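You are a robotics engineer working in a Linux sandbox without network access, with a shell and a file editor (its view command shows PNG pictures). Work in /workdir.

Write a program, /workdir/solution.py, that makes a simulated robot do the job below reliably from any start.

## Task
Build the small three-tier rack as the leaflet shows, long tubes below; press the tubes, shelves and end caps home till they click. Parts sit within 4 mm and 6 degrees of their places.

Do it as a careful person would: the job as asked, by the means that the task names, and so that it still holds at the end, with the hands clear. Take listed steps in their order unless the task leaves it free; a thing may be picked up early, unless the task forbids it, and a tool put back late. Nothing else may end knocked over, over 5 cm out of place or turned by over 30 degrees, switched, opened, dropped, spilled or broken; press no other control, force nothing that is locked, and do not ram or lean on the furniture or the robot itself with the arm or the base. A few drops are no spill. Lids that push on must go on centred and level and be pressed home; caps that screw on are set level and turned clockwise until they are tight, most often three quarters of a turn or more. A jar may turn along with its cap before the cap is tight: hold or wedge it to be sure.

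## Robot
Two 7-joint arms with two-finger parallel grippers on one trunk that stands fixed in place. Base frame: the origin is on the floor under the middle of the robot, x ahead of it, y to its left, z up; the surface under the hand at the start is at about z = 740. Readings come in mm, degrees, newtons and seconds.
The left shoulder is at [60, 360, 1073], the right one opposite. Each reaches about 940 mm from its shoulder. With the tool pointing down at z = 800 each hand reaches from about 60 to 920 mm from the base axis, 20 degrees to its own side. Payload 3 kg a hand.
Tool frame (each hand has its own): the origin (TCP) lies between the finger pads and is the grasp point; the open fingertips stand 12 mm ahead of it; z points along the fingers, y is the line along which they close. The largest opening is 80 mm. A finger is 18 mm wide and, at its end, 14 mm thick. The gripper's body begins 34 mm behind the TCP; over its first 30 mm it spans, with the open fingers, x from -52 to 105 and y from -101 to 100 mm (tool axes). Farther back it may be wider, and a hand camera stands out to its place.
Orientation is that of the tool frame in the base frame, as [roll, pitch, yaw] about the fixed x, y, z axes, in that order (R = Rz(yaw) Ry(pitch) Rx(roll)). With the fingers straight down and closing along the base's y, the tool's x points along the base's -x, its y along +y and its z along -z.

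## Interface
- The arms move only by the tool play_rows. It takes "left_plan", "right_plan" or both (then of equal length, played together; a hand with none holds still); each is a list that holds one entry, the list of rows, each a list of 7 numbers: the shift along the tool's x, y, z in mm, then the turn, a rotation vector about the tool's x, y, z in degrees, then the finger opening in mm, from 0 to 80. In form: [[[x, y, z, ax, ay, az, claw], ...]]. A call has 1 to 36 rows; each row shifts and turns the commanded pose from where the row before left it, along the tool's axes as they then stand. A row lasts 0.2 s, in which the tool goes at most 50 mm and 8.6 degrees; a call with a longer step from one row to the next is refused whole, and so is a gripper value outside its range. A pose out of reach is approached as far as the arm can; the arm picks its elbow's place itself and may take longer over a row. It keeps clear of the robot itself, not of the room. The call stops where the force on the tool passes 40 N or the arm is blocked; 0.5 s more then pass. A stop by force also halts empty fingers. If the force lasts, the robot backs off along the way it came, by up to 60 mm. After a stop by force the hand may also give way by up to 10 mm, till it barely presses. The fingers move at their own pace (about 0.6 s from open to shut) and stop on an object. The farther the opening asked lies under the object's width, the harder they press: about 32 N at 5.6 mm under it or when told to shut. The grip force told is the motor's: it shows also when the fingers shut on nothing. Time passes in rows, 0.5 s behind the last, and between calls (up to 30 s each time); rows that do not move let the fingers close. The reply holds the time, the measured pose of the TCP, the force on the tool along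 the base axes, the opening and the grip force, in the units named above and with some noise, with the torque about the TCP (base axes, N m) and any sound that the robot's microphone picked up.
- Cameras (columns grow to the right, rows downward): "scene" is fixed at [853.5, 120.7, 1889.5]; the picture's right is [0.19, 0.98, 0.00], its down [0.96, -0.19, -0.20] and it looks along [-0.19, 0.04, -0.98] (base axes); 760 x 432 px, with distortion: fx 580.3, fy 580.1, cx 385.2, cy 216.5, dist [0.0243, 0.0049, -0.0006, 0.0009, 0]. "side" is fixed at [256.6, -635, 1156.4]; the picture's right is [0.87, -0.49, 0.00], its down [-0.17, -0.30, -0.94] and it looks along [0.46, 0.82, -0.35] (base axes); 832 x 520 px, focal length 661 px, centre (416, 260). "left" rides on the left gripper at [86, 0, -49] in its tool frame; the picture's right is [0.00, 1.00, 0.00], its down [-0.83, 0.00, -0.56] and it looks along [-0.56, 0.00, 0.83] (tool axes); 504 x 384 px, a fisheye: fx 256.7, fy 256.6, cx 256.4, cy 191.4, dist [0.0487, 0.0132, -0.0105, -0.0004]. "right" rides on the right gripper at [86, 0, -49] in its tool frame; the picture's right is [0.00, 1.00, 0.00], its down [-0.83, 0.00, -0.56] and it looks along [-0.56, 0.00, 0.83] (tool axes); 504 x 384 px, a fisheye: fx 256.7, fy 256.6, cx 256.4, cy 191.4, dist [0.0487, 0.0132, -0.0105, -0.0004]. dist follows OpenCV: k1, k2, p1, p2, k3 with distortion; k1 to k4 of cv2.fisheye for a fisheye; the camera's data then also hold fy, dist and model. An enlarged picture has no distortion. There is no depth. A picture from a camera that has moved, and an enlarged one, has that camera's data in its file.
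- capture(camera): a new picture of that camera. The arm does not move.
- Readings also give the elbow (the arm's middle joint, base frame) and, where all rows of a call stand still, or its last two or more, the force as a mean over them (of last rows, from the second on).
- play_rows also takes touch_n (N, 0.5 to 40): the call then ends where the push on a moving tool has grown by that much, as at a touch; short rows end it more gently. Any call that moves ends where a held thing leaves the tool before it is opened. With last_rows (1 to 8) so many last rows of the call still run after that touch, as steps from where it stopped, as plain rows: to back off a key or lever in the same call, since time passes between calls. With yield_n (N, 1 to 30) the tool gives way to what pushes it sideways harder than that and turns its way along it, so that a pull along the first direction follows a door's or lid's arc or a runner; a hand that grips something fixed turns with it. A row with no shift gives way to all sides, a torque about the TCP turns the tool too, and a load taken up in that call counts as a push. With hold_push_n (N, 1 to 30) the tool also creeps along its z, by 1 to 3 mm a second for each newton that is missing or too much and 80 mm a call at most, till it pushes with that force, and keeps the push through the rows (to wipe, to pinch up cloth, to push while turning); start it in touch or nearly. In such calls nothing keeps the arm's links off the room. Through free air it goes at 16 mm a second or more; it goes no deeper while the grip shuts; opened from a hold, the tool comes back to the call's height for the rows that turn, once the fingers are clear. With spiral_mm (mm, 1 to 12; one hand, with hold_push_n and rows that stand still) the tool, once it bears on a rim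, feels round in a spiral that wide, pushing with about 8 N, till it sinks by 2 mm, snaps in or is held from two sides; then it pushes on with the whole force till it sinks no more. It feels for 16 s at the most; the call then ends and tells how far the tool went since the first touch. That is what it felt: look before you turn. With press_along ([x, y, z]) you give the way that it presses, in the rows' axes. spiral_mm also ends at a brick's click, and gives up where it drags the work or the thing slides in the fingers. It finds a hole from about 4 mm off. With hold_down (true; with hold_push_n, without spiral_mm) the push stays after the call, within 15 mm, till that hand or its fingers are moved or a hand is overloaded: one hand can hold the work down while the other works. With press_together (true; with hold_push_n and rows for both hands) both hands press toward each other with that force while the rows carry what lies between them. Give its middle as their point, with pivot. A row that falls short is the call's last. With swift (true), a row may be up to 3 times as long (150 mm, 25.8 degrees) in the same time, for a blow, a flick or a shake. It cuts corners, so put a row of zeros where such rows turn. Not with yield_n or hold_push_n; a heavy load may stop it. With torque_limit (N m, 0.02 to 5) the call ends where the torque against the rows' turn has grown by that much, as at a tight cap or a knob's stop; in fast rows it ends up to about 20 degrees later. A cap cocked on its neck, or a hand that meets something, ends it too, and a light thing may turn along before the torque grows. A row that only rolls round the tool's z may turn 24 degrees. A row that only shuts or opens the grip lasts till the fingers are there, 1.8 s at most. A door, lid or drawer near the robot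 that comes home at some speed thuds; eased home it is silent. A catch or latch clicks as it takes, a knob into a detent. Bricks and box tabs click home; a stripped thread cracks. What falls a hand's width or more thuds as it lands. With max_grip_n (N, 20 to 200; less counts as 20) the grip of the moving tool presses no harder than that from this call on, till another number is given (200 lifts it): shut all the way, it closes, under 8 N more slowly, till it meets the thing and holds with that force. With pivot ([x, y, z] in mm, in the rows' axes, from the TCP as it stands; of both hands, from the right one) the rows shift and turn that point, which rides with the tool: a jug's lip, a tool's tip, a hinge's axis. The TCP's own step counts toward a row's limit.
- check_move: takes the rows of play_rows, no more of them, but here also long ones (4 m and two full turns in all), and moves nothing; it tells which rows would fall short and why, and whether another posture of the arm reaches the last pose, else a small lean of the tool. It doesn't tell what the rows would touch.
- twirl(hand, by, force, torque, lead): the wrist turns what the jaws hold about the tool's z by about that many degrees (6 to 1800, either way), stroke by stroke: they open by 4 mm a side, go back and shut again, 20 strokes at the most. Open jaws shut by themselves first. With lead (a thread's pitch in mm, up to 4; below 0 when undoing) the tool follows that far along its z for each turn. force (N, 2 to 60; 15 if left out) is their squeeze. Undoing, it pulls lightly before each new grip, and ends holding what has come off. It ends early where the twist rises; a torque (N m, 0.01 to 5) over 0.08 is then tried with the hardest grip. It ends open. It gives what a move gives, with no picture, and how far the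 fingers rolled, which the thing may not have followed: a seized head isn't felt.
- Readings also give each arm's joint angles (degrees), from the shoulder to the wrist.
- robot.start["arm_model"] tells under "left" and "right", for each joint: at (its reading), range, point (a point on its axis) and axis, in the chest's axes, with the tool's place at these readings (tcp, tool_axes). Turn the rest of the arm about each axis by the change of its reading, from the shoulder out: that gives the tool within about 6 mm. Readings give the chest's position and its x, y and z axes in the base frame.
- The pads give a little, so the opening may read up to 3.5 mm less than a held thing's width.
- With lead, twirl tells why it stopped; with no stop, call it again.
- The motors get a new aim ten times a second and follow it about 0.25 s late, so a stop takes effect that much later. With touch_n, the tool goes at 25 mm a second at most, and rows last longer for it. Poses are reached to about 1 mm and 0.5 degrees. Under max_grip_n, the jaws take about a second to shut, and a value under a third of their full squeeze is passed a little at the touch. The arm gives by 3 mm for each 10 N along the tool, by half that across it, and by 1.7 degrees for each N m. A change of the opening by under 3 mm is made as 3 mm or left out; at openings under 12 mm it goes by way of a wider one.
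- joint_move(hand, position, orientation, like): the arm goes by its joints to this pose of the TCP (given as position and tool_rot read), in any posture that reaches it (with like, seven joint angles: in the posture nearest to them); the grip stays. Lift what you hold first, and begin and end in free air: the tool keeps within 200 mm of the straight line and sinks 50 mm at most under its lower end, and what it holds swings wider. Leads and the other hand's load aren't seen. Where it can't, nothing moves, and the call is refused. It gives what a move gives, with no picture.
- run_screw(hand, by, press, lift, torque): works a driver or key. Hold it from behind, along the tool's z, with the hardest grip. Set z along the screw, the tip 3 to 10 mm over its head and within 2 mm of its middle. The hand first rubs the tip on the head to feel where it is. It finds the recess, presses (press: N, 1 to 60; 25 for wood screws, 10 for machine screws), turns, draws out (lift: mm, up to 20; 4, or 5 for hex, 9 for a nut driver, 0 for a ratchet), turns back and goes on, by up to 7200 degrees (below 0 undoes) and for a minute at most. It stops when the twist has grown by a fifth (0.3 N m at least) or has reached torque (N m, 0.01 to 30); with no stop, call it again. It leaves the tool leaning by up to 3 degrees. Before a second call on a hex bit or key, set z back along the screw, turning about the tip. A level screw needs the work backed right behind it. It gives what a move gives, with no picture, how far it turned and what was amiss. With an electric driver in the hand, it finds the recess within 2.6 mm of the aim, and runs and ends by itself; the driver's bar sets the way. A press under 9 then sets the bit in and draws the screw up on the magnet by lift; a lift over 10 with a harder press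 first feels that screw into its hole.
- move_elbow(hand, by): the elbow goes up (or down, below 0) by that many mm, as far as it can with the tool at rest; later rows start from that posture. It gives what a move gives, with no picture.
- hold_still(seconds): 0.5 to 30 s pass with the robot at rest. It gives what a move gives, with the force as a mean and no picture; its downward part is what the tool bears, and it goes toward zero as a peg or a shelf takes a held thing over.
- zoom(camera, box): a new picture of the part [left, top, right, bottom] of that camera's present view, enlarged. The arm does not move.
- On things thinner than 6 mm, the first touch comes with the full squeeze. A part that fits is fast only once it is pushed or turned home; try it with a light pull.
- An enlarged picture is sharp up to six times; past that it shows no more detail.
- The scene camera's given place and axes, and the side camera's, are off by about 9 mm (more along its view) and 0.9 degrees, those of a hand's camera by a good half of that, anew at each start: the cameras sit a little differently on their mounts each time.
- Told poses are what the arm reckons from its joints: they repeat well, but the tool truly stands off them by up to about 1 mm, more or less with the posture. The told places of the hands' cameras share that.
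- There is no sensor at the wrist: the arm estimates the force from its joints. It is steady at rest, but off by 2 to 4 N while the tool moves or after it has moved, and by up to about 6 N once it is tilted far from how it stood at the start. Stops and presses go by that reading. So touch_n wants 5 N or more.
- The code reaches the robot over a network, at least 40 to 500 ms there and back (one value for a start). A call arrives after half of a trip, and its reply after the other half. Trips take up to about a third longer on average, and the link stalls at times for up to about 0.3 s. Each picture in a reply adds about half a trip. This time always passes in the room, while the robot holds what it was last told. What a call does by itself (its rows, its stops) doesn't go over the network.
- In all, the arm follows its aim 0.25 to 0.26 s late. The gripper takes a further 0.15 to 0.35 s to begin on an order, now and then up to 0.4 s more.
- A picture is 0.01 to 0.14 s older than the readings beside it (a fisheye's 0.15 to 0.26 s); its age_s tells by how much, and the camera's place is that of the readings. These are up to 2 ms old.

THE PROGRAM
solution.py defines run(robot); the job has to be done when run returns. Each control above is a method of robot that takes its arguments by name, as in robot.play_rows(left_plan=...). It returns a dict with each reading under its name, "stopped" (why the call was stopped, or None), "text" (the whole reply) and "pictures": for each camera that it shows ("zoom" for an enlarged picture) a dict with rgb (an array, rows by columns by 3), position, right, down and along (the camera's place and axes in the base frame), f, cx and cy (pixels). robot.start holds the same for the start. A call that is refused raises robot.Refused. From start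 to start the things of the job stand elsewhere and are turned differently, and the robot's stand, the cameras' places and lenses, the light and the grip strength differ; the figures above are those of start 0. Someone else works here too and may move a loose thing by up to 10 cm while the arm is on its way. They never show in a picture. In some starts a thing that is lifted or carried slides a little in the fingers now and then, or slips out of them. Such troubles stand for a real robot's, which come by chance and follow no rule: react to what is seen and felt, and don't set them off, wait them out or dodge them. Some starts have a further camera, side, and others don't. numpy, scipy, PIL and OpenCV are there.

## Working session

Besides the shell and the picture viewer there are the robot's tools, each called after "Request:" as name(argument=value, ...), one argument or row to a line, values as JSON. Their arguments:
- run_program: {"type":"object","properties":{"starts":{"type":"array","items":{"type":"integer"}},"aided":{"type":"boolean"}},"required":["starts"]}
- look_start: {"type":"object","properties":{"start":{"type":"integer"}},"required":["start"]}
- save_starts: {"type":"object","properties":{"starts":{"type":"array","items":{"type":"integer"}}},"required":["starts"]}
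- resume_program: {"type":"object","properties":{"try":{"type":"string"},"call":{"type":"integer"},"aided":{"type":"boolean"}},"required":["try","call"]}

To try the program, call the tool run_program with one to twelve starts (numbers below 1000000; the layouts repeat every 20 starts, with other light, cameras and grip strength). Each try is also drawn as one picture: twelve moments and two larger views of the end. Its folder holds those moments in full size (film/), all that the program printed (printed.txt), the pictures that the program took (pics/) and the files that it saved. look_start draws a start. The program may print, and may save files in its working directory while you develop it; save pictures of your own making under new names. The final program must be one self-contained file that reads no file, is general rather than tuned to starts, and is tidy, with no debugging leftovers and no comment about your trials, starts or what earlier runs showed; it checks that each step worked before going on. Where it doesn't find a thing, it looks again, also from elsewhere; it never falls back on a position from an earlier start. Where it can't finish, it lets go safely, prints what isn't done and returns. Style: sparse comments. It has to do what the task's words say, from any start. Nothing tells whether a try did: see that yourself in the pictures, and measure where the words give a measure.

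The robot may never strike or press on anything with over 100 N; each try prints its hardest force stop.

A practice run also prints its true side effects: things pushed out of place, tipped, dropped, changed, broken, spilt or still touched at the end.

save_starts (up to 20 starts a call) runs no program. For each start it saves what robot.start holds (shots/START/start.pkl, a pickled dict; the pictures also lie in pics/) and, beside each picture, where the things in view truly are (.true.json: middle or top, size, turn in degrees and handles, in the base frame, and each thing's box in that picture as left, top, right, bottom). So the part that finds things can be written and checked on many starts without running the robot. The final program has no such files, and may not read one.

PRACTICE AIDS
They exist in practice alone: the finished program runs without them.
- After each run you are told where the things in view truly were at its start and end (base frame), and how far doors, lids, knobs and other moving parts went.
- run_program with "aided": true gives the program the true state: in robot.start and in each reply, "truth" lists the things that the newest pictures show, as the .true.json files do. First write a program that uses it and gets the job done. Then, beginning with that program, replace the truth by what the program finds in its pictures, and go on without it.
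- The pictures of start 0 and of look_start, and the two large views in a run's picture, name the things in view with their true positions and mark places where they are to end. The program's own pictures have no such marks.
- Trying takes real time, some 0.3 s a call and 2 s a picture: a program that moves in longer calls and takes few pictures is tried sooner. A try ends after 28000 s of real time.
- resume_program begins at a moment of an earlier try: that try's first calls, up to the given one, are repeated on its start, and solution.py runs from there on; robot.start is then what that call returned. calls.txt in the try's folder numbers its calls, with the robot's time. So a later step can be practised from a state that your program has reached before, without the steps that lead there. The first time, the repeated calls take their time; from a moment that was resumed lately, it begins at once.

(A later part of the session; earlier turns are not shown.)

Request:
run_program(
  starts=[20,21,22,23,24,26,27,28,29,30],
)

```text
start 20: the program crashed; ended at 15 s after 13 calls; force stops 0; side effects: none; picture: runs/018_start20/film.png
truly, at the start (base frame, mm): black rack shelf middle [721.0, 151.0, 759.0], turned -2.0 degrees; stiff side panel middle [493.0, -151.0, 766.0], turned -4.0 degrees; stiff side panel middle [591.0, -214.0, 766.0], turned -118.0 degrees; stiff side panel middle [682.0, -13.0, 766.0], turned -25.0 degrees; stiff side panel middle [645.0, -143.0, 766.0], turned 96.0 degrees; long rack tube middle [832.0, 13.0, 807.0], turned -85.0 degrees; long rack tube middle [836.0, -34.0, 807.0], turned -85.0 degrees; long rack tube middle [840.0, -82.0, 807.0], turned -85.0 degrees; long rack tube middle [844.0, -130.0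, 807.0], turned -85.0 degrees; blue rack shelf middle [792.0, 553.0, 759.0], turned -85.0 degrees; short rack tube middle [784.0, 10.0, 790.0], turned -85.0 degrees; short rack tube middle [788.0, -38.0, 790.0], turned -85.0 degrees; short rack tube middle [792.0, -86.0, 790.0], turned -85.0 degrees; short rack tube middle [796.0, -134.0, 790.0], turned -85.0 degrees; red rack shelf middle [577.0, 608.0, 759.0], turned 128.0 degrees; end cap middle [553.0, 343.0, 750.0], turned 179.0 degrees
truly, at the end (base frame, mm): black rack shelf middle [721.0, 151.0, 759.0], turned -2.0 degrees; stiff side panel middle [493.0, -151.0, 766.0], turned -4.0 degrees; stiff side panel middle [591.0, -214.0, 766.0], turned -118.0 degrees; stiff side panel middle [682.0, -13.0, 766.0], turned -25.0 degrees; stiff side panel middle [645.0, -143.0, 766.0], turned 96.0 degrees; long rack tube middle [832.0, 13.0, 807.0], turned -85.0 degrees; long rack tube middle [836.0, -34.0, 807.0], turned -85.0 degrees; long rack tube middle [840.0, -82.0, 807.0], turned -85.0 degrees; long rack tube middle [844.0, -130.0, 807.0], turned -85.0 degrees; blue rack shelf middle [792.0, 553.0, 759.0], turned -85.0 degrees; short rack tube middle [784.0, 10.0, 790.0], turned -85.0 degrees; short rack tube middle [788.0, -38.0, 790.0], turned -85.0 degrees; short rack tube middle [792.0, -86.0, 790.0], turned -85.0 degrees; short rack tube middle [796.0, -134.0, 790.0], turned -85.0 degrees; red rack shelf middle [577.0, 608.0, 759.0], turned 128.0 degrees; end cap middle [553.0, 343.0, 750.0], turned 179.0 degrees
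Traceback (most recent call last):
  File "solution.py", line 274, in run
    B=truth(robot,'black rack shelf')[0]
      ~~~~~^^^^^^^^^^^^^^^^^^^^^^^^^^
  File "solution.py", line 221, in truth
    def truth(robot,name): return [flat(*t['centre'][:2],740,t['yaw']) for t in robot.start['truth'] if t['name']==name]
                                                                                ~~~~~~~~~~~^^^^^^^^^
KeyError: 'truth'

start 21: the program crashed; ended at 15 s after 13 calls; force stops 0; side effects: none; picture: runs/018_start21/film.png
truly, at the start (base frame, mm): black rack shelf middle [806.0, 126.0, 759.0], turned -89.0 degrees; stiff side panel middle [674.0, 13.0, 766.0], turned -12.0 degrees; stiff side panel middle [661.0, -174.0, 766.0], turned 100.0 degrees; stiff side panel middle [670.0, -294.0, 766.0], turned -179.0 degrees; stiff side panel middle [548.0, -213.0, 766.0], turned -3.0 degrees; long rack tube middle [850.0, -59.0, 807.0], turned -95.0 degrees; long rack tube middle [846.0, -107.0, 807.0], turned -95.0 degrees; long rack tube middle [842.0, -155.0, 807.0], turned -95.0 degrees; long rack tube middle [838.0, -203.0, 807.0], turned -95.0 degrees; blue rack shelf middle [835.0, 408.0, 759.0], turned -91.0 degrees; short rack tube middle [803.0, -55.0, 790.0], turned -95.0 degrees; short rack tube middle [799.0, -103.0, 790.0], turned -95.0 degrees; short rack tube middle [795.0, -151.0, 790.0], turned -95.0 degrees; short rack tube middle [791.0, -199.0, 790.0], turned -95.0 degrees; red rack shelf middle [632.0, 321.0, 759.0], turned 93.0 degrees; end cap middle [710.0, 155.0, 750.0], turned 119.0 degrees
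truly, at the end (base frame, mm): black rack shelf middle [806.0, 126.0, 759.0], turned -89.0 degrees; stiff side panel middle [674.0, 13.0, 766.0], turned -12.0 degrees; stiff side panel middle [661.0, -174.0, 766.0], turned 100.0 degrees; stiff side panel middle [670.0, -294.0, 766.0], turned -179.0 degrees; stiff side panel middle [548.0, -213.0, 766.0], turned -3.0 degrees; long rack tube middle [850.0, -59.0, 807.0], turned -95.0 degrees; long rack tube middle [846.0, -107.0, 807.0], turned -95.0 degrees; long rack tube middle [842.0, -155.0, 807.0], turned -95.0 degrees; long rack tube middle [838.0, -203.0, 807.0], turned -95.0 degrees; blue rack shelf middle [835.0, 408.0, 759.0], turned -91.0 degrees; short rack tube middle [803.0, -55.0, 790.0], turned -95.0 degrees; short rack tube middle [799.0, -103.0, 790.0], turned -95.0 degrees; short rack tube middle [795.0, -151.0, 790.0], turned -95.0 degrees; short rack tube middle [791.0, -199.0, 790.0], turned -95.0 degrees; red rack shelf middle [632.0, 321.0, 759.0], turned 93.0 degrees; end cap middle [710.0, 155.0, 750.0], turned 119.0 degrees
Traceback (most recent call last):
  File "solution.py", line 274, in run
    B=truth(robot,'black rack shelf')[0]
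      ~~~~~^^^^^^^^^^^^^^^^^^^^^^^^^^
  File "solution.py", line 221, in truth
    def truth(robot,name): return [flat(*t['centre'][:2],740,t['yaw']) for t in robot.start['truth'] if t['name']==name]
                                                                                ~~~~~~~~~~~^^^^^^^^^
KeyError: 'truth'

start 22: the program crashed; ended at 18 s after 13 calls; force stops 0; side effects: none; picture: runs/018_start22/film.png
truly, at the start (base frame, mm): black rack shelf middle [681.0, 141.0, 759.0], turned 106.0 degrees; stiff side panel middle [505.0, -25.0, 766.0], turned 72.0 degrees; stiff side panel middle [591.0, -80.0, 766.0], turned -179.0 degrees; stiff side panel middle [452.0, -177.0, 766.0], turned 2.0 degrees; stiff side panel middle [516.0, -174.0, 766.0], turned -161.0 degrees; long rack tube middle [695.0, -40.0, 807.0], turned -77.0 degrees; long rack tube middle [706.0, -86.0, 807.0], turned -77.0 degrees; long rack tube middle [717.0, -133.0, 807.0], turned -77.0 degrees; long rack tube middle [727.0, -180.0, 807.0], turned -77.0 degrees; blue rack shelf middle [657.0, 468.0, 759.0], turned 32.0 degrees; short rack tube middle [648.0, -50.0, 790.0], turned -77.0 degrees; short rack tube middle [659.0, -97.0, 790.0], turned -77.0 degrees; short rack tube middle [670.0, -144.0, 790.0], turned -77.0 degrees; short rack tube middle [681.0, -191.0, 790.0], turned -77.0 degrees; red rack shelf middle [442.0, 539.0, 759.0], turned -96.0 degrees; end cap middle [470.0, 327.0, 750.0], turned 82.0 degrees
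truly, at the end (base frame, mm): black rack shelf middle [681.0, 141.0, 759.0], turned 106.0 degrees; stiff side panel middle [505.0, -25.0, 766.0], turned 72.0 degrees; stiff side panel middle [591.0, -80.0, 766.0], turned -179.0 degrees; stiff side panel middle [452.0, -177.0, 766.0], turned 2.0 degrees; stiff side panel middle [516.0, -174.0, 766.0], turned -161.0 degrees; long rack tube middle [695.0, -40.0, 807.0], turned -77.0 degrees; long rack tube middle [706.0, -86.0, 807.0], turned -77.0 degrees; long rack tube middle [717.0, -133.0, 807.0], turned -77.0 degrees; long rack tube middle [727.0, -180.0, 807.0], turned -77.0 degrees; blue rack shelf middle [657.0, 468.0, 759.0], turned 32.0 degrees; short rack tube middle [648.0, -50.0, 790.0], turned -77.0 degrees; short rack tube middle [659.0, -97.0, 790.0], turned -77.0 degrees; short rack tube middle [670.0, -144.0, 790.0], turned -77.0 degrees; short rack tube middle [681.0, -191.0, 790.0], turned -77.0 degrees; red rack shelf middle [442.0, 539.0, 759.0], turned -96.0 degrees; end cap middle [470.0, 327.0, 750.0], turned 82.0 degrees
Traceback (most recent call last):
  File "solution.py", line 274, in run
    B=truth(robot,'black rack shelf')[0]
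      ~~~~~^^^^^^^^^^^^^^^^^^^^^^^^^^
  File "solution.py", line 221, in truth
    def truth(robot,name): return [flat(*t['centre'][:2],740,t['yaw']) for t in robot.start['truth'] if t['name']==name]
                                                                                ~~~~~~~~~~~^^^^^^^^^
KeyError: 'truth'

start 23: the program crashed; ended at 16 s after 13 calls; force stops 0; side effects: none; picture: runs/018_start23/film.png
truly, at the start (base frame, mm): black rack shelf middle [725.0, 192.0, 759.0], turned -93.0 degrees; stiff side panel middle [667.0, -3.0, 766.0], turned 79.0 degrees; stiff side panel middle [547.0, -166.0, 766.0], turned -95.0 degrees; stiff side panel middle [550.0, -246.0, 766.0], turned -112.0 degrees; stiff side panel middle [504.0, -54.0, 766.0], turned 128.0 degrees; long rack tube middle [835.0, -56.0, 807.0], turned -93.0 degrees; long rack tube middle [832.0, -104.0, 807.0], turned -93.0 degrees; long rack tube middle [830.0, -152.0, 807.0], turned -93.0 degrees; long rack tube middle [828.0, -200.0, 807.0], turned -93.0 degrees; blue rack shelf middle [854.0, 524.0, 759.0], turned -1.0 degrees; short rack tube middle [787.0, -54.0, 790.0], turned -93.0 degrees; short rack tube middle [784.0, -102.0, 790.0], turned -93.0 degrees; short rack tube middle [782.0, -149.0, 790.0], turned -93.0 degrees; short rack tube middle [780.0, -197.0, 790.0], turned -93.0 degrees; red rack shelf middle [594.0, 524.0, 759.0], turned -113.0 degrees; end cap middle [746.0, 401.0, 750.0], turned -19.0 degrees
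truly, at the end (base frame, mm): black rack shelf middle [725.0, 192.0, 759.0], turned -93.0 degrees; stiff side panel middle [667.0, -3.0, 766.0], turned 79.0 degrees; stiff side panel middle [547.0, -166.0, 766.0], turned -95.0 degrees; stiff side panel middle [550.0, -246.0, 766.0], turned -112.0 degrees; stiff side panel middle [504.0, -54.0, 766.0], turned 128.0 degrees; long rack tube middle [835.0, -56.0, 807.0], turned -93.0 degrees; long rack tube middle [832.0, -104.0, 807.0], turned -93.0 degrees; long rack tube middle [830.0, -152.0, 807.0], turned -93.0 degrees; long rack tube middle [828.0, -200.0, 807.0], turned -93.0 degrees; blue rack shelf middle [854.0, 524.0, 759.0], turned -1.0 degrees; short rack tube middle [787.0, -54.0, 790.0], turned -93.0 degrees; short rack tube middle [784.0, -102.0, 790.0], turned -93.0 degrees; short rack tube middle [782.0, -149.0, 790.0], turned -93.0 degrees; short rack tube middle [780.0, -197.0, 790.0], turned -93.0 degrees; red rack shelf middle [594.0, 524.0, 759.0], turned -113.0 degrees; end cap middle [746.0, 401.0, 750.0], turned -19.0 degrees
Traceback (most recent call last):
  File "solution.py", line 274, in run
    B=truth(robot,'black rack shelf')[0]
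      ~~~~~^^^^^^^^^^^^^^^^^^^^^^^^^^
  File "solution.py", line 221, in truth
    def truth(robot,name): return [flat(*t['centre'][:2],740,t['yaw']) for t in robot.start['truth'] if t['name']==name]
                                                                                ~~~~~~~~~~~^^^^^^^^^
KeyError: 'truth'

start 24: the program crashed; ended at 16 s after 13 calls; force stops 0; side effects: none; picture: runs/018_start24/film.png
truly, at the start (base frame, mm): black rack shelf middle [638.0, 318.0, 759.0], turned 40.0 degrees; stiff side panel middle [435.0, 267.0, 766.0], turned 176.0 degrees; stiff side panel middle [527.0, -38.0, 766.0], turned 108.0 degrees; stiff side panel middle [763.0, -127.0, 766.0], turned 78.0 degrees; stiff side panel middle [508.0, 92.0, 766.0], turned 131.0 degrees; long rack tube middle [738.0, 88.0, 807.0], turned -97.0 degrees; long rack tube middle [732.0, 40.0, 807.0], turned -97.0 degrees; long rack tube middle [726.0, -8.0, 807.0], turned -97.0 degrees; long rack tube middle [720.0, -55.0, 807.0], turned -97.0 degrees; blue rack shelf middle [765.0, 582.0, 759.0], turned -132.0 degrees; short rack tube middle [690.0, 94.0, 790.0], turned -97.0 degrees; short rack tube middle [684.0, 46.0, 790.0], turned -97.0 degrees; short rack tube middle [678.0, -2.0, 790.0], turned -97.0 degrees; short rack tube middle [672.0, -49.0, 790.0], turned -97.0 degrees; red rack shelf middle [537.0, 613.0, 759.0], turned 90.0 degrees; end cap middle [440.0, 443.0, 750.0], turned -111.0 degrees
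truly, at the end (base frame, mm): black rack shelf middle [638.0, 318.0, 759.0], turned 40.0 degrees; stiff side panel middle [435.0, 267.0, 766.0], turned 176.0 degrees; stiff side panel middle [527.0, -38.0, 766.0], turned 108.0 degrees; stiff side panel middle [763.0, -127.0, 766.0], turned 78.0 degrees; stiff side panel middle [508.0, 92.0, 766.0], turned 131.0 degrees; long rack tube middle [738.0, 88.0, 807.0], turned -97.0 degrees; long rack tube middle [732.0, 40.0, 807.0], turned -97.0 degrees; long rack tube middle [726.0, -8.0, 807.0], turned -97.0 degrees; long rack tube middle [720.0, -55.0, 807.0], turned -97.0 degrees; blue rack shelf middle [765.0, 582.0, 759.0], turned -132.0 degrees; short rack tube middle [690.0, 94.0, 790.0], turned -97.0 degrees; short rack tube middle [684.0, 46.0, 790.0], turned -97.0 degrees; short rack tube middle [678.0, -2.0, 790.0], turned -97.0 degrees; short rack tube middle [672.0, -49.0, 790.0], turned -97.0 degrees; red rack shelf middle [537.0, 613.0, 759.0], turned 90.0 degrees; end cap middle [440.0, 443.0, 750.0], turned -111.0 degrees
Traceback (most recent call last):
  File "solution.py", line 274, in run
    B=truth(robot,'black rack shelf')[0]
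      ~~~~~^^^^^^^^^^^^^^^^^^^^^^^^^^
  File "solution.py", line 221, in truth
    def truth(robot,name): return [flat(*t['centre'][:2],740,t['yaw']) for t in robot.start['truth'] if t['name']==name]
                                                                                ~~~~~~~~~~~^^^^^^^^^
KeyError: 'truth'

start 26: the program crashed; ended at 14 s after 13 calls; force stops 0; side effects: none; picture: runs/018_start26/film.png
truly, at the start (base frame, mm): black rack shelf middle [740.0, 322.0, 759.0], turned -80.0 degrees; stiff side panel middle [564.0, 40.0, 766.0], turned 158.0 degrees; stiff side panel middle [579.0, -170.0, 766.0], turned 78.0 degrees; stiff side panel middle [679.0, 43.0, 766.0], turned 170.0 degrees; stiff side panel middle [478.0, -76.0, 766.0], turned 1.0 degrees; long rack tube middle [789.0, 24.0, 807.0], turned -90.0 degrees; long rack tube middle [789.0, -24.0, 807.0], turned -90.0 degrees; long rack tube middle [789.0, -72.0, 807.0], turned -90.0 degrees; long rack tube middle [789.0, -120.0, 807.0], turned -90.0 degrees; blue rack shelf middle [748.0, 606.0, 759.0], turned 169.0 degrees; short rack tube middle [741.0, 23.0, 790.0], turned -90.0 degrees; short rack tube middle [741.0, -25.0, 790.0], turned -90.0 degrees; short rack tube middle [741.0, -73.0, 790.0], turned -90.0 degrees; short rack tube middle [741.0, -121.0, 790.0], turned -90.0 degrees; red rack shelf middle [541.0, 536.0, 759.0], turned -91.0 degrees; end cap middle [507.0, 262.0, 750.0], turned -94.0 degrees
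truly, at the end (base frame, mm): black rack shelf middle [740.0, 322.0, 759.0], turned -80.0 degrees; stiff side panel middle [564.0, 40.0, 766.0], turned 158.0 degrees; stiff side panel middle [579.0, -170.0, 766.0], turned 78.0 degrees; stiff side panel middle [679.0, 43.0, 766.0], turned 170.0 degrees; stiff side panel middle [478.0, -76.0, 766.0], turned 1.0 degrees; long rack tube middle [789.0, 24.0, 807.0], turned -90.0 degrees; long rack tube middle [789.0, -24.0, 807.0], turned -90.0 degrees; long rack tube middle [789.0, -72.0, 807.0], turned -90.0 degrees; long rack tube middle [789.0, -120.0, 807.0], turned -90.0 degrees; blue rack shelf middle [748.0, 606.0, 759.0], turned 169.0 degrees; short rack tube middle [741.0, 23.0, 790.0], turned -90.0 degrees; short rack tube middle [741.0, -25.0, 790.0], turned -90.0 degrees; short rack tube middle [741.0, -73.0, 790.0], turned -90.0 degrees; short rack tube middle [741.0, -121.0, 790.0], turned -90.0 degrees; red rack shelf middle [541.0, 536.0, 759.0], turned -91.0 degrees; end cap middle [507.0, 262.0, 750.0], turned -94.0 degrees
Traceback (most recent call last):
  File "solution.py", line 274, in run
    B=truth(robot,'black rack shelf')[0]
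      ~~~~~^^^^^^^^^^^^^^^^^^^^^^^^^^
  File "solution.py", line 221, in truth
    def truth(robot,name): return [flat(*t['centre'][:2],740,t['yaw']) for t in robot.start['truth'] if t['name']==name]
                                                                                ~~~~~~~~~~~^^^^^^^^^
KeyError: 'truth'

start 27: the program crashed; ended at 18 s after 13 calls; force stops 0; side effects: none; picture: runs/018_start27/film.png
truly, at the start (base frame, mm): black rack shelf middle [607.0, 149.0, 759.0], turned -90.0 degrees; stiff side panel middle [428.0, -16.0, 766.0], turned 94.0 degrees; stiff side panel middle [483.0, -171.0, 766.0], turned 64.0 degrees; stiff side panel middle [517.0, -314.0, 766.0], turned -86.0 degrees; stiff side panel middle [377.0, -297.0, 766.0], turned 120.0 degrees; long rack tube middle [664.0, -106.0, 807.0], turned -102.0 degrees; long rack tube middle [654.0, -153.0, 807.0], turned -102.0 degrees; long rack tube middle [644.0, -199.0, 807.0], turned -102.0 degrees; long rack tube middle [634.0, -246.0, 807.0], turned -102.0 degrees; blue rack shelf middle [582.0, 404.0, 759.0], turned -13.0 degrees; short rack tube middle [617.0, -96.0, 790.0], turned -102.0 degrees; short rack tube middle [607.0, -142.0, 790.0], turned -102.0 degrees; short rack tube middle [597.0, -189.0, 790.0], turned -102.0 degrees; short rack tube middle [587.0, -236.0, 790.0], turned -102.0 degrees; red rack shelf middle [377.0, 475.0, 759.0], turned 89.0 degrees; end cap middle [416.0, 272.0, 750.0], turned -6.0 degrees
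truly, at the end (base frame, mm): black rack shelf middle [607.0, 149.0, 759.0], turned -90.0 degrees; stiff side panel middle [428.0, -16.0, 766.0], turned 94.0 degrees; stiff side panel middle [483.0, -171.0, 766.0], turned 64.0 degrees; stiff side panel middle [517.0, -314.0, 766.0], turned -86.0 degrees; stiff side panel middle [377.0, -297.0, 766.0], turned 120.0 degrees; long rack tube middle [664.0, -106.0, 807.0], turned -102.0 degrees; long rack tube middle [654.0, -153.0, 807.0], turned -102.0 degrees; long rack tube middle [644.0, -199.0, 807.0], turned -102.0 degrees; long rack tube middle [634.0, -246.0, 807.0], turned -102.0 degrees; blue rack shelf middle [582.0, 404.0, 759.0], turned -13.0 degrees; short rack tube middle [617.0, -96.0, 790.0], turned -102.0 degrees; short rack tube middle [607.0, -142.0, 790.0], turned -102.0 degrees; short rack tube middle [597.0, -189.0, 790.0], turned -102.0 degrees; short rack tube middle [587.0, -236.0, 790.0], turned -102.0 degrees; red rack shelf middle [377.0, 475.0, 759.0], turned 89.0 degrees; end cap middle [416.0, 272.0, 750.0], turned -6.0 degrees
Traceback (most recent call last):
  File "solution.py", line 274, in run
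    B=truth(robot,'black rack shelf')[0]
      ~~~~~^^^^^^^^^^^^^^^^^^^^^^^^^^
  File "solution.py", line 221, in truth
    def truth(robot,name): return [flat(*t['centre'][:2],740,t['yaw']) for t in robot.start['truth'] if t['name']==name]
                                                                                ~~~~~~~~~~~^^^^^^^^^
KeyError: 'truth'

start 28: the program crashed; ended at 16 s after 13 calls; force stops 0; side effects: none; picture: runs/018_start28/film.png
truly, at the start (base frame, mm): black rack shelf middle [760.0, 138.0, 759.0], turned -97.0 degrees; stiff side panel middle [504.0, -229.0, 766.0], turned -13.0 degrees; stiff side panel middle [632.0, -305.0, 766.0], turned 109.0 degrees; stiff side panel middle [682.0, -61.0, 766.0], turned 179.0 degrees; stiff side panel middle [518.0, -84.0, 766.0], turned -176.0 degrees; long rack tube middle [835.0, -93.0, 807.0], turned -82.0 degrees; long rack tube middle [842.0, -140.0, 807.0], turned -82.0 degrees; long rack tube middle [848.0, -188.0, 807.0], turned -82.0 degrees; long rack tube middle [855.0, -235.0, 807.0], turned -82.0 degrees; blue rack shelf middle [763.0, 459.0, 759.0], turned -112.0 degrees; short rack tube middle [788.0, -99.0, 790.0], turned -82.0 degrees; short rack tube middle [794.0, -147.0, 790.0], turned -82.0 degrees; short rack tube middle [801.0, -194.0, 790.0], turned -82.0 degrees; short rack tube middle [807.0, -242.0, 790.0], turned -82.0 degrees; red rack shelf middle [543.0, 474.0, 759.0], turned -86.0 degrees; end cap middle [545.0, 310.0, 750.0], turned 164.0 degrees
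truly, at the end (base frame, mm): black rack shelf middle [760.0, 138.0, 759.0], turned -97.0 degrees; stiff side panel middle [504.0, -229.0, 766.0], turned -13.0 degrees; stiff side panel middle [632.0, -305.0, 766.0], turned 109.0 degrees; stiff side panel middle [682.0, -61.0, 766.0], turned 179.0 degrees; stiff side panel middle [518.0, -84.0, 766.0], turned -176.0 degrees; long rack tube middle [835.0, -93.0, 807.0], turned -82.0 degrees; long rack tube middle [842.0, -140.0, 807.0], turned -82.0 degrees; long rack tube middle [848.0, -188.0, 807.0], turned -82.0 degrees; long rack tube middle [855.0, -235.0, 807.0], turned -82.0 degrees; blue rack shelf middle [763.0, 459.0, 759.0], turned -112.0 degrees; short rack tube middle [788.0, -99.0, 790.0], turned -82.0 degrees; short rack tube middle [794.0, -147.0, 790.0], turned -82.0 degrees; short rack tube middle [801.0, -194.0, 790.0], turned -82.0 degrees; short rack tube middle [807.0, -242.0, 790.0], turned -82.0 degrees; red rack shelf middle [543.0, 474.0, 759.0], turned -86.0 degrees; end cap middle [545.0, 310.0, 750.0], turned 164.0 degrees
Traceback (most recent call last):
  File "solution.py", line 274, in run
    B=truth(robot,'black rack shelf')[0]
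      ~~~~~^^^^^^^^^^^^^^^^^^^^^^^^^^
  File "solution.py", line 221, in truth
    def truth(robot,name): return [flat(*t['centre'][:2],740,t['yaw']) for t in robot.start['truth'] if t['name']==name]
                                                                                ~~~~~~~~~~~^^^^^^^^^
KeyError: 'truth'

start 29: the program crashed; ended at 18 s after 13 calls; force stops 0; side effects: none; picture: runs/018_start29/film.png
truly, at the start (base frame, mm): black rack shelf middle [718.0, 189.0, 759.0], turned 59.0 degrees; stiff side panel middle [667.0, -140.0, 766.0], turned 179.0 degrees; stiff side panel middle [527.0, -12.0, 766.0], turned -84.0 degrees; stiff side panel middle [530.0, -222.0, 766.0], turned -76.0 degrees; stiff side panel middle [556.0, -141.0, 766.0], turned -116.0 degrees; long rack tube middle [832.0, -36.0, 807.0], turned -113.0 degrees; long rack tube middle [814.0, -80.0, 807.0], turned -113.0 degrees; long rack tube middle [795.0, -124.0, 807.0], turned -113.0 degrees; long rack tube middle [777.0, -168.0, 807.0], turned -113.0 degrees; blue rack shelf middle [886.0, 532.0, 759.0], turned 179.0 degrees; short rack tube middle [788.0, -17.0, 790.0], turned -113.0 degrees; short rack tube middle [770.0, -61.0, 790.0], turned -113.0 degrees; short rack tube middle [751.0, -106.0, 790.0], turned -113.0 degrees; short rack tube middle [732.0, -150.0, 790.0], turned -113.0 degrees; red rack shelf middle [541.0, 520.0, 759.0], turned 85.0 degrees; end cap middle [707.0, 408.0, 750.0], turned -3.0 degrees
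truly, at the end (base frame, mm): black rack shelf middle [718.0, 189.0, 759.0], turned 59.0 degrees; stiff side panel middle [667.0, -140.0, 766.0], turned 179.0 degrees; stiff side panel middle [527.0, -12.0, 766.0], turned -84.0 degrees; stiff side panel middle [530.0, -222.0, 766.0], turned -76.0 degrees; stiff side panel middle [556.0, -141.0, 766.0], turned -116.0 degrees; long rack tube middle [832.0, -36.0, 807.0], turned -113.0 degrees; long rack tube middle [814.0, -80.0, 807.0], turned -113.0 degrees; long rack tube middle [795.0, -124.0, 807.0], turned -113.0 degrees; long rack tube middle [777.0, -168.0, 807.0], turned -113.0 degrees; blue rack shelf middle [886.0, 532.0, 759.0], turned 179.0 degrees; short rack tube middle [788.0, -17.0, 790.0], turned -113.0 degrees; short rack tube middle [770.0, -61.0, 790.0], turned -113.0 degrees; short rack tube middle [751.0, -106.0, 790.0], turned -113.0 degrees; short rack tube middle [732.0, -150.0, 790.0], turned -113.0 degrees; red rack shelf middle [541.0, 520.0, 759.0], turned 85.0 degrees; end cap middle [707.0, 408.0, 750.0], turned -3.0 degrees
Traceback (most recent call last):
  File "solution.py", line 274, in run
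    B=truth(robot,'black rack shelf')[0]
      ~~~~~^^^^^^^^^^^^^^^^^^^^^^^^^^
  File "solution.py", line 221, in truth
    def truth(robot,name): return [flat(*t['centre'][:2],740,t['yaw']) for t in robot.start['truth'] if t['name']==name]
                                                                                ~~~~~~~~~~~^^^^^^^^^
KeyError: 'truth'

start 30: the program crashed; ended at 16 s after 13 calls; force stops 0; side effects: none; picture: runs/018_start30/film.png
truly, at the start (base frame, mm): black rack shelf middle [703.0, 200.0, 759.0], turned 102.0 degrees; stiff side panel middle [523.0, -32.0, 766.0], turned -108.0 degrees; stiff side panel middle [591.0, -98.0, 766.0], turned -94.0 degrees; stiff side panel middle [530.0, 38.0, 766.0], turned 77.0 degrees; stiff side panel middle [530.0, -157.0, 766.0], turned 94.0 degrees; long rack tube middle [783.0, -48.0, 807.0], turned -103.0 degrees; long rack tube middle [773.0, -95.0, 807.0], turned -103.0 degrees; long rack tube middle [762.0, -141.0, 807.0], turned -103.0 degrees; long rack tube middle [751.0, -188.0, 807.0], turned -103.0 degrees; blue rack shelf middle [770.0, 510.0, 759.0], turned -94.0 degrees; short rack tube middle [736.0, -37.0, 790.0], turned -103.0 degrees; short rack tube middle [726.0, -84.0, 790.0], turned -103.0 degrees; short rack tube middle [715.0, -131.0, 790.0], turned -103.0 degrees; short rack tube middle [704.0, -177.0, 790.0], turned -103.0 degrees; red rack shelf middle [545.0, 500.0, 759.0], turned -97.0 degrees; end cap middle [580.0, 218.0, 750.0], turned -136.0 degrees
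truly, at the end (base frame, mm): black rack shelf middle [703.0, 200.0, 759.0], turned 102.0 degrees; stiff side panel middle [523.0, -32.0, 766.0], turned -108.0 degrees; stiff side panel middle [591.0, -98.0, 766.0], turned -94.0 degrees; stiff side panel middle [530.0, 38.0, 766.0], turned 77.0 degrees; stiff side panel middle [530.0, -157.0, 766.0], turned 94.0 degrees; long rack tube middle [783.0, -48.0, 807.0], turned -103.0 degrees; long rack tube middle [773.0, -95.0, 807.0], turned -103.0 degrees; long rack tube middle [762.0, -141.0, 807.0], turned -103.0 degrees; long rack tube middle [751.0, -188.0, 807.0], turned -103.0 degrees; blue rack shelf middle [770.0, 510.0, 759.0], turned -94.0 degrees; short rack tube middle [736.0, -37.0, 790.0], turned -103.0 degrees; short rack tube middle [726.0, -84.0, 790.0], turned -103.0 degrees; short rack tube middle [715.0, -131.0, 790.0], turned -103.0 degrees; short rack tube middle [704.0, -177.0, 790.0], turned -103.0 degrees; red rack shelf middle [545.0, 500.0, 759.0], turned -97.0 degrees; end cap middle [580.0, 218.0, 750.0], turned -136.0 degrees
Traceback (most recent call last):
  File "solution.py", line 274, in run
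    B=truth(robot,'black rack shelf')[0]
      ~~~~~^^^^^^^^^^^^^^^^^^^^^^^^^^
  File "solution.py", line 221, in truth
    def truth(robot,name): return [flat(*t['centre'][:2],740,t['yaw']) for t in robot.start['truth'] if t['name']==name]
                                                                                ~~~~~~~~~~~^^^^^^^^^
KeyError: 'truth'
```

Request:
run_program(
  starts=[31,32,33,34,35,36,37,38,39],
  aided=true,
)

```text
start 31: the program ran to its end; ended at 14 s after 13 calls; force stops 0; side effects: none; picture: runs/019_start31/film.png
truly, at the start (base frame, mm): black rack shelf middle [610.0, 182.0, 759.0], turned -90.0 degrees; stiff side panel middle [728.0, 117.0, 766.0], turned 23.0 degrees; stiff side panel middle [746.0, -53.0, 766.0], turned -13.0 degrees; stiff side panel middle [434.0, -167.0, 766.0], turned 55.0 degrees; stiff side panel middle [434.0, -52.0, 766.0], turned 79.0 degrees; long rack tube middle [590.0, -61.0, 807.0], turned -92.0 degrees; long rack tube middle [588.0, -109.0, 807.0], turned -92.0 degrees; long rack tube middle [586.0, -157.0, 807.0], turned -92.0 degrees; long rack tube middle [584.0, -205.0, 807.0], turned -92.0 degrees; blue rack shelf middle [696.0, 442.0, 759.0], turned -82.0 degrees; short rack tube middle [542.0, -59.0, 790.0], turned -92.0 degrees; short rack tube middle [540.0, -107.0, 790.0], turned -92.0 degrees; short rack tube middle [538.0, -155.0, 790.0], turned -92.0 degrees; short rack tube middle [536.0, -203.0, 790.0], turned -92.0 degrees; red rack shelf middle [535.0, 475.0, 759.0], turned 94.0 degrees; end cap middle [440.0, 259.0, 750.0], turned -54.0 degrees
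truly, at the end (base frame, mm): black rack shelf middle [610.0, 182.0, 759.0], turned -90.0 degrees; stiff side panel middle [728.0, 117.0, 766.0], turned 23.0 degrees; stiff side panel middle [746.0, -53.0, 766.0], turned -13.0 degrees; stiff side panel middle [434.0, -167.0, 766.0], turned 55.0 degrees; stiff side panel middle [434.0, -52.0, 766.0], turned 79.0 degrees; long rack tube middle [590.0, -61.0, 807.0], turned -92.0 degrees; long rack tube middle [588.0, -109.0, 807.0], turned -92.0 degrees; long rack tube middle [586.0, -157.0, 807.0], turned -92.0 degrees; long rack tube middle [584.0, -205.0, 807.0], turned -92.0 degrees; blue rack shelf middle [696.0, 442.0, 759.0], turned -82.0 degrees; short rack tube middle [542.0, -59.0, 790.0], turned -92.0 degrees; short rack tube middle [540.0, -107.0, 790.0], turned -92.0 degrees; short rack tube middle [538.0, -155.0, 790.0], turned -92.0 degrees; short rack tube middle [536.0, -203.0, 790.0], turned -92.0 degrees; red rack shelf middle [535.0, 475.0, 759.0], turned 94.0 degrees; end cap middle [440.0, 259.0, 750.0], turned -54.0 degrees

start 32: the program ran to its end; ended at 16 s after 13 calls; force stops 0; side effects: none; picture: runs/019_start32/film.png
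truly, at the start (base frame, mm): black rack shelf middle [627.0, 321.0, 759.0], turned 92.0 degrees; stiff side panel middle [674.0, -145.0, 766.0], turned 94.0 degrees; stiff side panel middle [442.0, -122.0, 766.0], turned -80.0 degrees; stiff side panel middle [582.0, -49.0, 766.0], turned 21.0 degrees; stiff side panel middle [594.0, 121.0, 766.0], turned -175.0 degrees; long rack tube middle [754.0, 117.0, 807.0], turned -93.0 degrees; long rack tube middle [751.0, 69.0, 807.0], turned -93.0 degrees; long rack tube middle [749.0, 21.0, 807.0], turned -93.0 degrees; long rack tube middle [747.0, -27.0, 807.0], turned -93.0 degrees; blue rack shelf middle [683.0, 610.0, 759.0], turned -107.0 degrees; short rack tube middle [706.0, 119.0, 790.0], turned -93.0 degrees; short rack tube middle [704.0, 71.0, 790.0], turned -93.0 degrees; short rack tube middle [701.0, 23.0, 790.0], turned -93.0 degrees; short rack tube middle [699.0, -25.0, 790.0], turned -93.0 degrees; red rack shelf middle [475.0, 580.0, 759.0], turned -103.0 degrees; end cap middle [432.0, 414.0, 750.0], turned -169.0 degrees
truly, at the end (base frame, mm): black rack shelf middle [627.0, 321.0, 759.0], turned 92.0 degrees; stiff side panel middle [674.0, -145.0, 766.0], turned 94.0 degrees; stiff side panel middle [442.0, -122.0, 766.0], turned -80.0 degrees; stiff side panel middle [582.0, -49.0, 766.0], turned 21.0 degrees; stiff side panel middle [594.0, 121.0, 766.0], turned -175.0 degrees; long rack tube middle [754.0, 117.0, 807.0], turned -93.0 degrees; long rack tube middle [751.0, 69.0, 807.0], turned -93.0 degrees; long rack tube middle [749.0, 21.0, 807.0], turned -93.0 degrees; long rack tube middle [747.0, -27.0, 807.0], turned -93.0 degrees; blue rack shelf middle [683.0, 610.0,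 759.0], turned -107.0 degrees; short rack tube middle [706.0, 119.0, 790.0], turned -93.0 degrees; short rack tube middle [704.0, 71.0, 790.0], turned -93.0 degrees; short rack tube middle [701.0, 23.0, 790.0], turned -93.0 degrees; short rack tube middle [699.0, -25.0, 790.0], turned -93.0 degrees; red rack shelf middle [475.0, 580.0, 759.0], turned -103.0 degrees; end cap middle [432.0, 414.0, 750.0], turned -169.0 degrees

start 33: the program ran to its end; ended at 22 s after 13 calls; force stops 0; side effects: none; picture: runs/019_start33/film.png
truly, at the start (base frame, mm): black rack shelf middle [666.0, 203.0, 759.0], turned -100.0 degrees; stiff side panel middle [519.0, 10.0, 766.0], turned 179.0 degrees; stiff side panel middle [420.0, -131.0, 766.0], turned 153.0 degrees; stiff side panel middle [533.0, -93.0, 766.0], turned 85.0 degrees; stiff side panel middle [431.0, -280.0, 766.0], turned 65.0 degrees; long rack tube middle [707.0, -82.0, 807.0], turned -88.0 degrees; long rack tube middle [709.0, -130.0, 807.0], turned -88.0 degrees; long rack tube middle [711.0, -178.0, 807.0], turned -88.0 degrees; long rack tube middle [712.0, -226.0, 807.0], turned -88.0 degrees; blue rack shelf middle [735.0, 476.0, 759.0], turned 161.0 degrees; short rack tube middle [659.0, -84.0, 790.0], turned -88.0 degrees; short rack tube middle [661.0, -132.0, 790.0], turned -88.0 degrees; short rack tube middle [663.0, -180.0, 790.0], turned -88.0 degrees; short rack tube middle [664.0, -228.0, 790.0], turned -88.0 degrees; red rack shelf middle [456.0, 476.0, 759.0], turned -102.0 degrees; end cap middle [532.0, 171.0, 750.0], turned -34.0 degrees
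truly, at the end (base frame, mm): black rack shelf middle [666.0, 203.0, 759.0], turned -100.0 degrees; stiff side panel middle [519.0, 10.0, 766.0], turned 179.0 degrees; stiff side panel middle [420.0, -131.0, 766.0], turned 153.0 degrees; stiff side panel middle [533.0, -93.0, 766.0], turned 85.0 degrees; stiff side panel middle [431.0, -280.0, 766.0], turned 65.0 degrees; long rack tube middle [707.0, -82.0, 807.0], turned -88.0 degrees; long rack tube middle [709.0, -130.0, 807.0], turned -88.0 degrees; long rack tube middle [711.0, -178.0, 807.0], turned -88.0 degrees; long rack tube middle [712.0, -226.0, 807.0], turned -88.0 degrees; blue rack shelf middle [735.0, 476.0, 759.0], turned 161.0 degrees; short rack tube middle [659.0, -84.0, 790.0], turned -88.0 degrees; short rack tube middle [661.0, -132.0, 790.0], turned -88.0 degrees; short rack tube middle [663.0, -180.0, 790.0], turned -88.0 degrees; short rack tube middle [664.0, -228.0, 790.0], turned -88.0 degrees; red rack shelf middle [456.0, 476.0, 759.0], turned -102.0 degrees; end cap middle [532.0, 171.0, 750.0], turned -34.0 degrees

start 34: the program ran to its end; ended at 21 s after 13 calls; force stops 0; side effects: none; picture: runs/019_start34/film.png
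truly, at the start (base frame, mm): black rack shelf middle [690.0, 272.0, 759.0], turned 87.0 degrees; stiff side panel middle [428.0, 31.0, 766.0], turned -31.0 degrees; stiff side panel middle [583.0, -6.0, 766.0], turned -153.0 degrees; stiff side panel middle [479.0, -139.0, 766.0], turned 86.0 degrees; stiff side panel middle [499.0, -219.0, 766.0], turned -118.0 degrees; long rack tube middle [750.0, 45.0, 807.0], turned -93.0 degrees; long rack tube middle [748.0, -3.0, 807.0], turned -93.0 degrees; long rack tube middle [746.0, -51.0, 807.0], turned -93.0 degrees; long rack tube middle [744.0, -99.0, 807.0], turned -93.0 degrees; blue rack shelf middle [652.0, 539.0, 759.0], turned -72.0 degrees; short rack tube middle [702.0, 47.0, 790.0], turned -93.0 degrees; short rack tube middle [700.0, -1.0, 790.0], turned -93.0 degrees; short rack tube middle [698.0, -49.0, 790.0], turned -93.0 degrees; short rack tube middle [696.0, -97.0, 790.0], turned -93.0 degrees; red rack shelf middle [453.0, 509.0, 759.0], turned -96.0 degrees; end cap middle [362.0, 300.0, 750.0], turned 141.0 degrees
truly, at the end (base frame, mm): black rack shelf middle [690.0, 272.0, 759.0], turned 87.0 degrees; stiff side panel middle [428.0, 31.0, 766.0], turned -31.0 degrees; stiff side panel middle [583.0, -6.0, 766.0], turned -153.0 degrees; stiff side panel middle [479.0, -139.0, 766.0], turned 86.0 degrees; stiff side panel middle [499.0, -219.0, 766.0], turned -118.0 degrees; long rack tube middle [750.0, 45.0, 807.0], turned -93.0 degrees; long rack tube middle [748.0, -3.0, 807.0], turned -93.0 degrees; long rack tube middle [746.0, -51.0, 807.0], turned -93.0 degrees; long rack tube middle [744.0, -99.0, 807.0], turned -93.0 degrees; blue rack shelf middle [652.0, 539.0, 759.0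], turned -72.0 degrees; short rack tube middle [702.0, 47.0, 790.0], turned -93.0 degrees; short rack tube middle [700.0, -1.0, 790.0], turned -93.0 degrees; short rack tube middle [698.0, -49.0, 790.0], turned -93.0 degrees; short rack tube middle [696.0, -97.0, 790.0], turned -93.0 degrees; red rack shelf middle [453.0, 509.0, 759.0], turned -96.0 degrees; end cap middle [362.0, 300.0, 750.0], turned 141.0 degrees

start 35: the program ran to its end; ended at 17 s after 13 calls; force stops 0; side effects: none; picture: runs/019_start35/film.png
truly, at the start (base frame, mm): black rack shelf middle [526.0, 177.0, 759.0], turned 100.0 degrees; stiff side panel middle [329.0, -155.0, 766.0], turned -180.0 degrees; stiff side panel middle [407.0, -19.0, 766.0], turned 126.0 degrees; stiff side panel middle [448.0, -143.0, 766.0], turned 114.0 degrees; stiff side panel middle [511.0, -23.0, 766.0], turned -5.0 degrees; long rack tube middle [709.0, -143.0, 807.0], turned -111.0 degrees; long rack tube middle [692.0, -188.0, 807.0], turned -111.0 degrees; long rack tube middle [675.0, -232.0, 807.0], turned -111.0 degrees; long rack tube middle [658.0, -277.0, 807.0], turned -111.0 degrees; blue rack shelf middle [723.0, 464.0, 759.0], turned 89.0 degrees; short rack tube middle [665.0, -126.0, 790.0], turned -111.0 degrees; short rack tube middle [647.0, -170.0, 790.0], turned -111.0 degrees; short rack tube middle [630.0, -215.0, 790.0], turned -111.0 degrees; short rack tube middle [613.0, -260.0, 790.0], turned -111.0 degrees; red rack shelf middle [428.0, 462.0, 759.0], turned -92.0 degrees; end cap middle [394.0, 270.0, 750.0], turned -19.0 degrees
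truly, at the end (base frame, mm): black rack shelf middle [526.0, 177.0, 759.0], turned 100.0 degrees; stiff side panel middle [329.0, -155.0, 766.0], turned -180.0 degrees; stiff side panel middle [407.0, -19.0, 766.0], turned 126.0 degrees; stiff side panel middle [448.0, -143.0, 766.0], turned 114.0 degrees; stiff side panel middle [511.0, -23.0, 766.0], turned -5.0 degrees; long rack tube middle [709.0, -143.0, 807.0], turned -111.0 degrees; long rack tube middle [692.0, -188.0, 807.0], turned -111.0 degrees; long rack tube middle [675.0, -232.0, 807.0], turned -111.0 degrees; long rack tube middle [658.0, -277.0, 807.0], turned -111.0 degrees; blue rack shelf middle [723.0, 464.0, 759.0], turned 89.0 degrees; short rack tube middle [665.0, -126.0, 790.0], turned -111.0 degrees; short rack tube middle [647.0, -170.0, 790.0], turned -111.0 degrees; short rack tube middle [630.0, -215.0, 790.0], turned -111.0 degrees; short rack tube middle [613.0, -260.0, 790.0], turned -111.0 degrees; red rack shelf middle [428.0, 462.0, 759.0], turned -92.0 degrees; end cap middle [394.0, 270.0, 750.0], turned -19.0 degrees

start 36: the program ran to its end; ended at 18 s after 13 calls; force stops 0; side effects: none; picture: runs/019_start36/film.png
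truly, at the start (base frame, mm): black rack shelf middle [666.0, 103.0, 759.0], turned -90.0 degrees; stiff side panel middle [513.0, -69.0, 766.0], turned 122.0 degrees; stiff side panel middle [814.0, -277.0, 766.0], turned 177.0 degrees; stiff side panel middle [510.0, -328.0, 766.0], turned -73.0 degrees; stiff side panel middle [530.0, 70.0, 766.0], turned -120.0 degrees; long rack tube middle [668.0, -133.0, 807.0], turned -89.0 degrees; long rack tube middle [668.0, -181.0, 807.0], turned -89.0 degrees; long rack tube middle [669.0, -229.0, 807.0], turned -89.0 degrees; long rack tube middle [670.0, -277.0, 807.0], turned -89.0 degrees; blue rack shelf middle [634.0, 424.0, 759.0], turned -85.0 degrees; short rack tube middle [620.0, -134.0, 790.0], turned -89.0 degrees; short rack tube middle [620.0, -182.0, 790.0], turned -89.0 degrees; short rack tube middle [621.0, -230.0, 790.0], turned -89.0 degrees; short rack tube middle [622.0, -278.0, 790.0], turned -89.0 degrees; red rack shelf middle [462.0, 429.0, 759.0], turned -98.0 degrees; end cap middle [476.0, 221.0, 750.0], turned 141.0 degrees
truly, at the end (base frame, mm): black rack shelf middle [666.0, 103.0, 759.0], turned -90.0 degrees; stiff side panel middle [513.0, -69.0, 766.0], turned 122.0 degrees; stiff side panel middle [814.0, -277.0, 766.0], turned 177.0 degrees; stiff side panel middle [510.0, -328.0, 766.0], turned -73.0 degrees; stiff side panel middle [530.0, 70.0, 766.0], turned -120.0 degrees; long rack tube middle [668.0, -133.0, 807.0], turned -89.0 degrees; long rack tube middle [668.0, -181.0, 807.0], turned -89.0 degrees; long rack tube middle [669.0, -229.0, 807.0], turned -89.0 degrees; long rack tube middle [670.0, -277.0, 807.0], turned -89.0 degrees; blue rack shelf middle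 [634.0, 424.0, 759.0], turned -85.0 degrees; short rack tube middle [620.0, -134.0, 790.0], turned -89.0 degrees; short rack tube middle [620.0, -182.0, 790.0], turned -89.0 degrees; short rack tube middle [621.0, -230.0, 790.0], turned -89.0 degrees; short rack tube middle [622.0, -278.0, 790.0], turned -89.0 degrees; red rack shelf middle [462.0, 429.0, 759.0], turned -98.0 degrees; end cap middle [476.0, 221.0, 750.0], turned 141.0 degrees

start 37: the program ran to its end; ended at 14 s after 13 calls; force stops 0; side effects: none; picture: runs/019_start37/film.png
truly, at the start (base frame, mm): black rack shelf middle [723.0, 158.0, 759.0], turned 177.0 degrees; stiff side panel middle [653.0, 30.0, 766.0], turned -111.0 degrees; stiff side panel middle [605.0, -303.0, 766.0], turned -95.0 degrees; stiff side panel middle [535.0, -132.0, 766.0], turned -178.0 degrees; stiff side panel middle [477.0, -228.0, 766.0], turned 172.0 degrees; long rack tube middle [714.0, -84.0, 807.0], turned -79.0 degrees; long rack tube middle [724.0, -131.0, 807.0], turned -79.0 degrees; long rack tube middle [733.0, -178.0, 807.0], turned -79.0 degrees; long rack tube middle [743.0, -225.0, 807.0], turned -79.0 degrees; blue rack shelf middle [758.0, 501.0, 759.0], turned 14.0 degrees; short rack tube middle [667.0, -93.0, 790.0], turned -79.0 degrees; short rack tube middle [677.0, -140.0, 790.0], turned -79.0 degrees; short rack tube middle [686.0, -187.0, 790.0], turned -79.0 degrees; short rack tube middle [695.0, -234.0, 790.0], turned -79.0 degrees; red rack shelf middle [517.0, 443.0, 759.0], turned -75.0 degrees; end cap middle [652.0, 341.0, 750.0], turned -13.0 degrees
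truly, at the end (base frame, mm): black rack shelf middle [723.0, 158.0, 759.0], turned 177.0 degrees; stiff side panel middle [653.0, 30.0, 766.0], turned -111.0 degrees; stiff side panel middle [605.0, -303.0, 766.0], turned -95.0 degrees; stiff side panel middle [535.0, -132.0, 766.0], turned -178.0 degrees; stiff side panel middle [477.0, -228.0, 766.0], turned 172.0 degrees; long rack tube middle [714.0, -84.0, 807.0], turned -79.0 degrees; long rack tube middle [724.0, -131.0, 807.0], turned -79.0 degrees; long rack tube middle [733.0, -178.0, 807.0], turned -79.0 degrees; long rack tube middle [743.0, -225.0, 807.0], turned -79.0 degrees; blue rack shelf middle [758.0, 501.0, 759.0], turned 14.0 degrees; short rack tube middle [667.0, -93.0, 790.0], turned -79.0 degrees; short rack tube middle [677.0, -140.0, 790.0], turned -79.0 degrees; short rack tube middle [686.0, -187.0, 790.0], turned -79.0 degrees; short rack tube middle [695.0, -234.0, 790.0], turned -79.0 degrees; red rack shelf middle [517.0, 443.0, 759.0], turned -75.0 degrees; end cap middle [652.0, 341.0, 750.0], turned -13.0 degrees

start 38: the program ran to its end; ended at 15 s after 13 calls; force stops 0; side effects: none; picture: runs/019_start38/film.png
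truly, at the start (base frame, mm): black rack shelf middle [689.0, 132.0, 759.0], turned -91.0 degrees; stiff side panel middle [592.0, -170.0, 766.0], turned 6.0 degrees; stiff side panel middle [566.0, -77.0, 766.0], turned 95.0 degrees; stiff side panel middle [460.0, -129.0, 766.0], turned -5.0 degrees; stiff side panel middle [531.0, -268.0, 766.0], turned -13.0 degrees; long rack tube middle [782.0, -89.0, 807.0], turned -70.0 degrees; long rack tube middle [798.0, -134.0, 807.0], turned -70.0 degrees; long rack tube middle [814.0, -179.0, 807.0], turned -70.0 degrees; long rack tube middle [831.0, -224.0, 807.0], turned -70.0 degrees; blue rack shelf middle [791.0, 414.0, 759.0], turned -111.0 degrees; short rack tube middle [737.0, -105.0, 790.0], turned -70.0 degrees; short rack tube middle [753.0, -150.0, 790.0], turned -70.0 degrees; short rack tube middle [769.0, -195.0, 790.0], turned -70.0 degrees; short rack tube middle [785.0, -240.0, 790.0], turned -70.0 degrees; red rack shelf middle [591.0, 430.0, 759.0], turned -87.0 degrees; end cap middle [492.0, 280.0, 750.0], turned 13.0 degrees
truly, at the end (base frame, mm): black rack shelf middle [689.0, 132.0, 759.0], turned -91.0 degrees; stiff side panel middle [592.0, -170.0, 766.0], turned 6.0 degrees; stiff side panel middle [566.0, -77.0, 766.0], turned 95.0 degrees; stiff side panel middle [460.0, -129.0, 766.0], turned -5.0 degrees; stiff side panel middle [531.0, -268.0, 766.0], turned -13.0 degrees; long rack tube middle [782.0, -89.0, 807.0], turned -70.0 degrees; long rack tube middle [798.0, -134.0, 807.0], turned -70.0 degrees; long rack tube middle [814.0, -179.0, 807.0], turned -70.0 degrees; long rack tube middle [831.0, -224.0, 807.0], turned -70.0 degrees; blue rack shelf middle [791.0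, 414.0, 759.0], turned -111.0 degrees; short rack tube middle [737.0, -105.0, 790.0], turned -70.0 degrees; short rack tube middle [753.0, -150.0, 790.0], turned -70.0 degrees; short rack tube middle [769.0, -195.0, 790.0], turned -70.0 degrees; short rack tube middle [785.0, -240.0, 790.0], turned -70.0 degrees; red rack shelf middle [591.0, 430.0, 759.0], turned -87.0 degrees; end cap middle [492.0, 280.0, 750.0], turned 13.0 degrees

start 39: the program ran to its end; ended at 16 s after 13 calls; force stops 0; side effects: none; picture: runs/019_start39/film.png
truly, at the start (base frame, mm): black rack shelf middle [716.0, 186.0, 759.0], turned -6.0 degrees; stiff side panel middle [584.0, -64.0, 766.0], turned 61.0 degrees; stiff side panel middle [709.0, 53.0, 766.0], turned 77.0 degrees; stiff side panel middle [544.0, -148.0, 766.0], turned -111.0 degrees; stiff side panel middle [628.0, -274.0, 766.0], turned 83.0 degrees; long rack tube middle [830.0, -92.0, 807.0], turned -101.0 degrees; long rack tube middle [821.0, -139.0, 807.0], turned -101.0 degrees; long rack tube middle [812.0, -186.0, 807.0], turned -101.0 degrees; long rack tube middle [803.0, -233.0, 807.0], turned -101.0 degrees; blue rack shelf middle [786.0, 463.0, 759.0], turned 103.0 degrees; short rack tube middle [783.0, -83.0, 790.0], turned -101.0 degrees; short rack tube middle [774.0, -130.0, 790.0], turned -101.0 degrees; short rack tube middle [765.0, -177.0, 790.0], turned -101.0 degrees; short rack tube middle [756.0, -224.0, 790.0], turned -101.0 degrees; red rack shelf middle [613.0, 437.0, 759.0], turned -85.0 degrees; end cap middle [525.0, 230.0, 750.0], turned 10.0 degrees
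truly, at the end (base frame, mm): black rack shelf middle [716.0, 186.0, 759.0], turned -6.0 degrees; stiff side panel middle [584.0, -64.0, 766.0], turned 61.0 degrees; stiff side panel middle [709.0, 53.0, 766.0], turned 77.0 degrees; stiff side panel middle [544.0, -148.0, 766.0], turned -111.0 degrees; stiff side panel middle [628.0, -274.0, 766.0], turned 83.0 degrees; long rack tube middle [830.0, -92.0, 807.0], turned -101.0 degrees; long rack tube middle [821.0, -139.0, 807.0], turned -101.0 degrees; long rack tube middle [812.0, -186.0, 807.0], turned -101.0 degrees; long rack tube middle [803.0, -233.0, 807.0], turned -101.0 degrees; blue rack shelf middle [786.0, 463.0, 759.0], turned 103.0 degrees; short rack tube middle [783.0, -83.0, 790.0], turned -101.0 degrees; short rack tube middle [774.0, -130.0, 790.0], turned -101.0 degrees; short rack tube middle [765.0, -177.0, 790.0], turned -101.0 degrees; short rack tube middle [756.0, -224.0, 790.0], turned -101.0 degrees; red rack shelf middle [613.0, 437.0, 759.0], turned -85.0 degrees; end cap middle [525.0, 230.0, 750.0], turned 10.0 degrees
```

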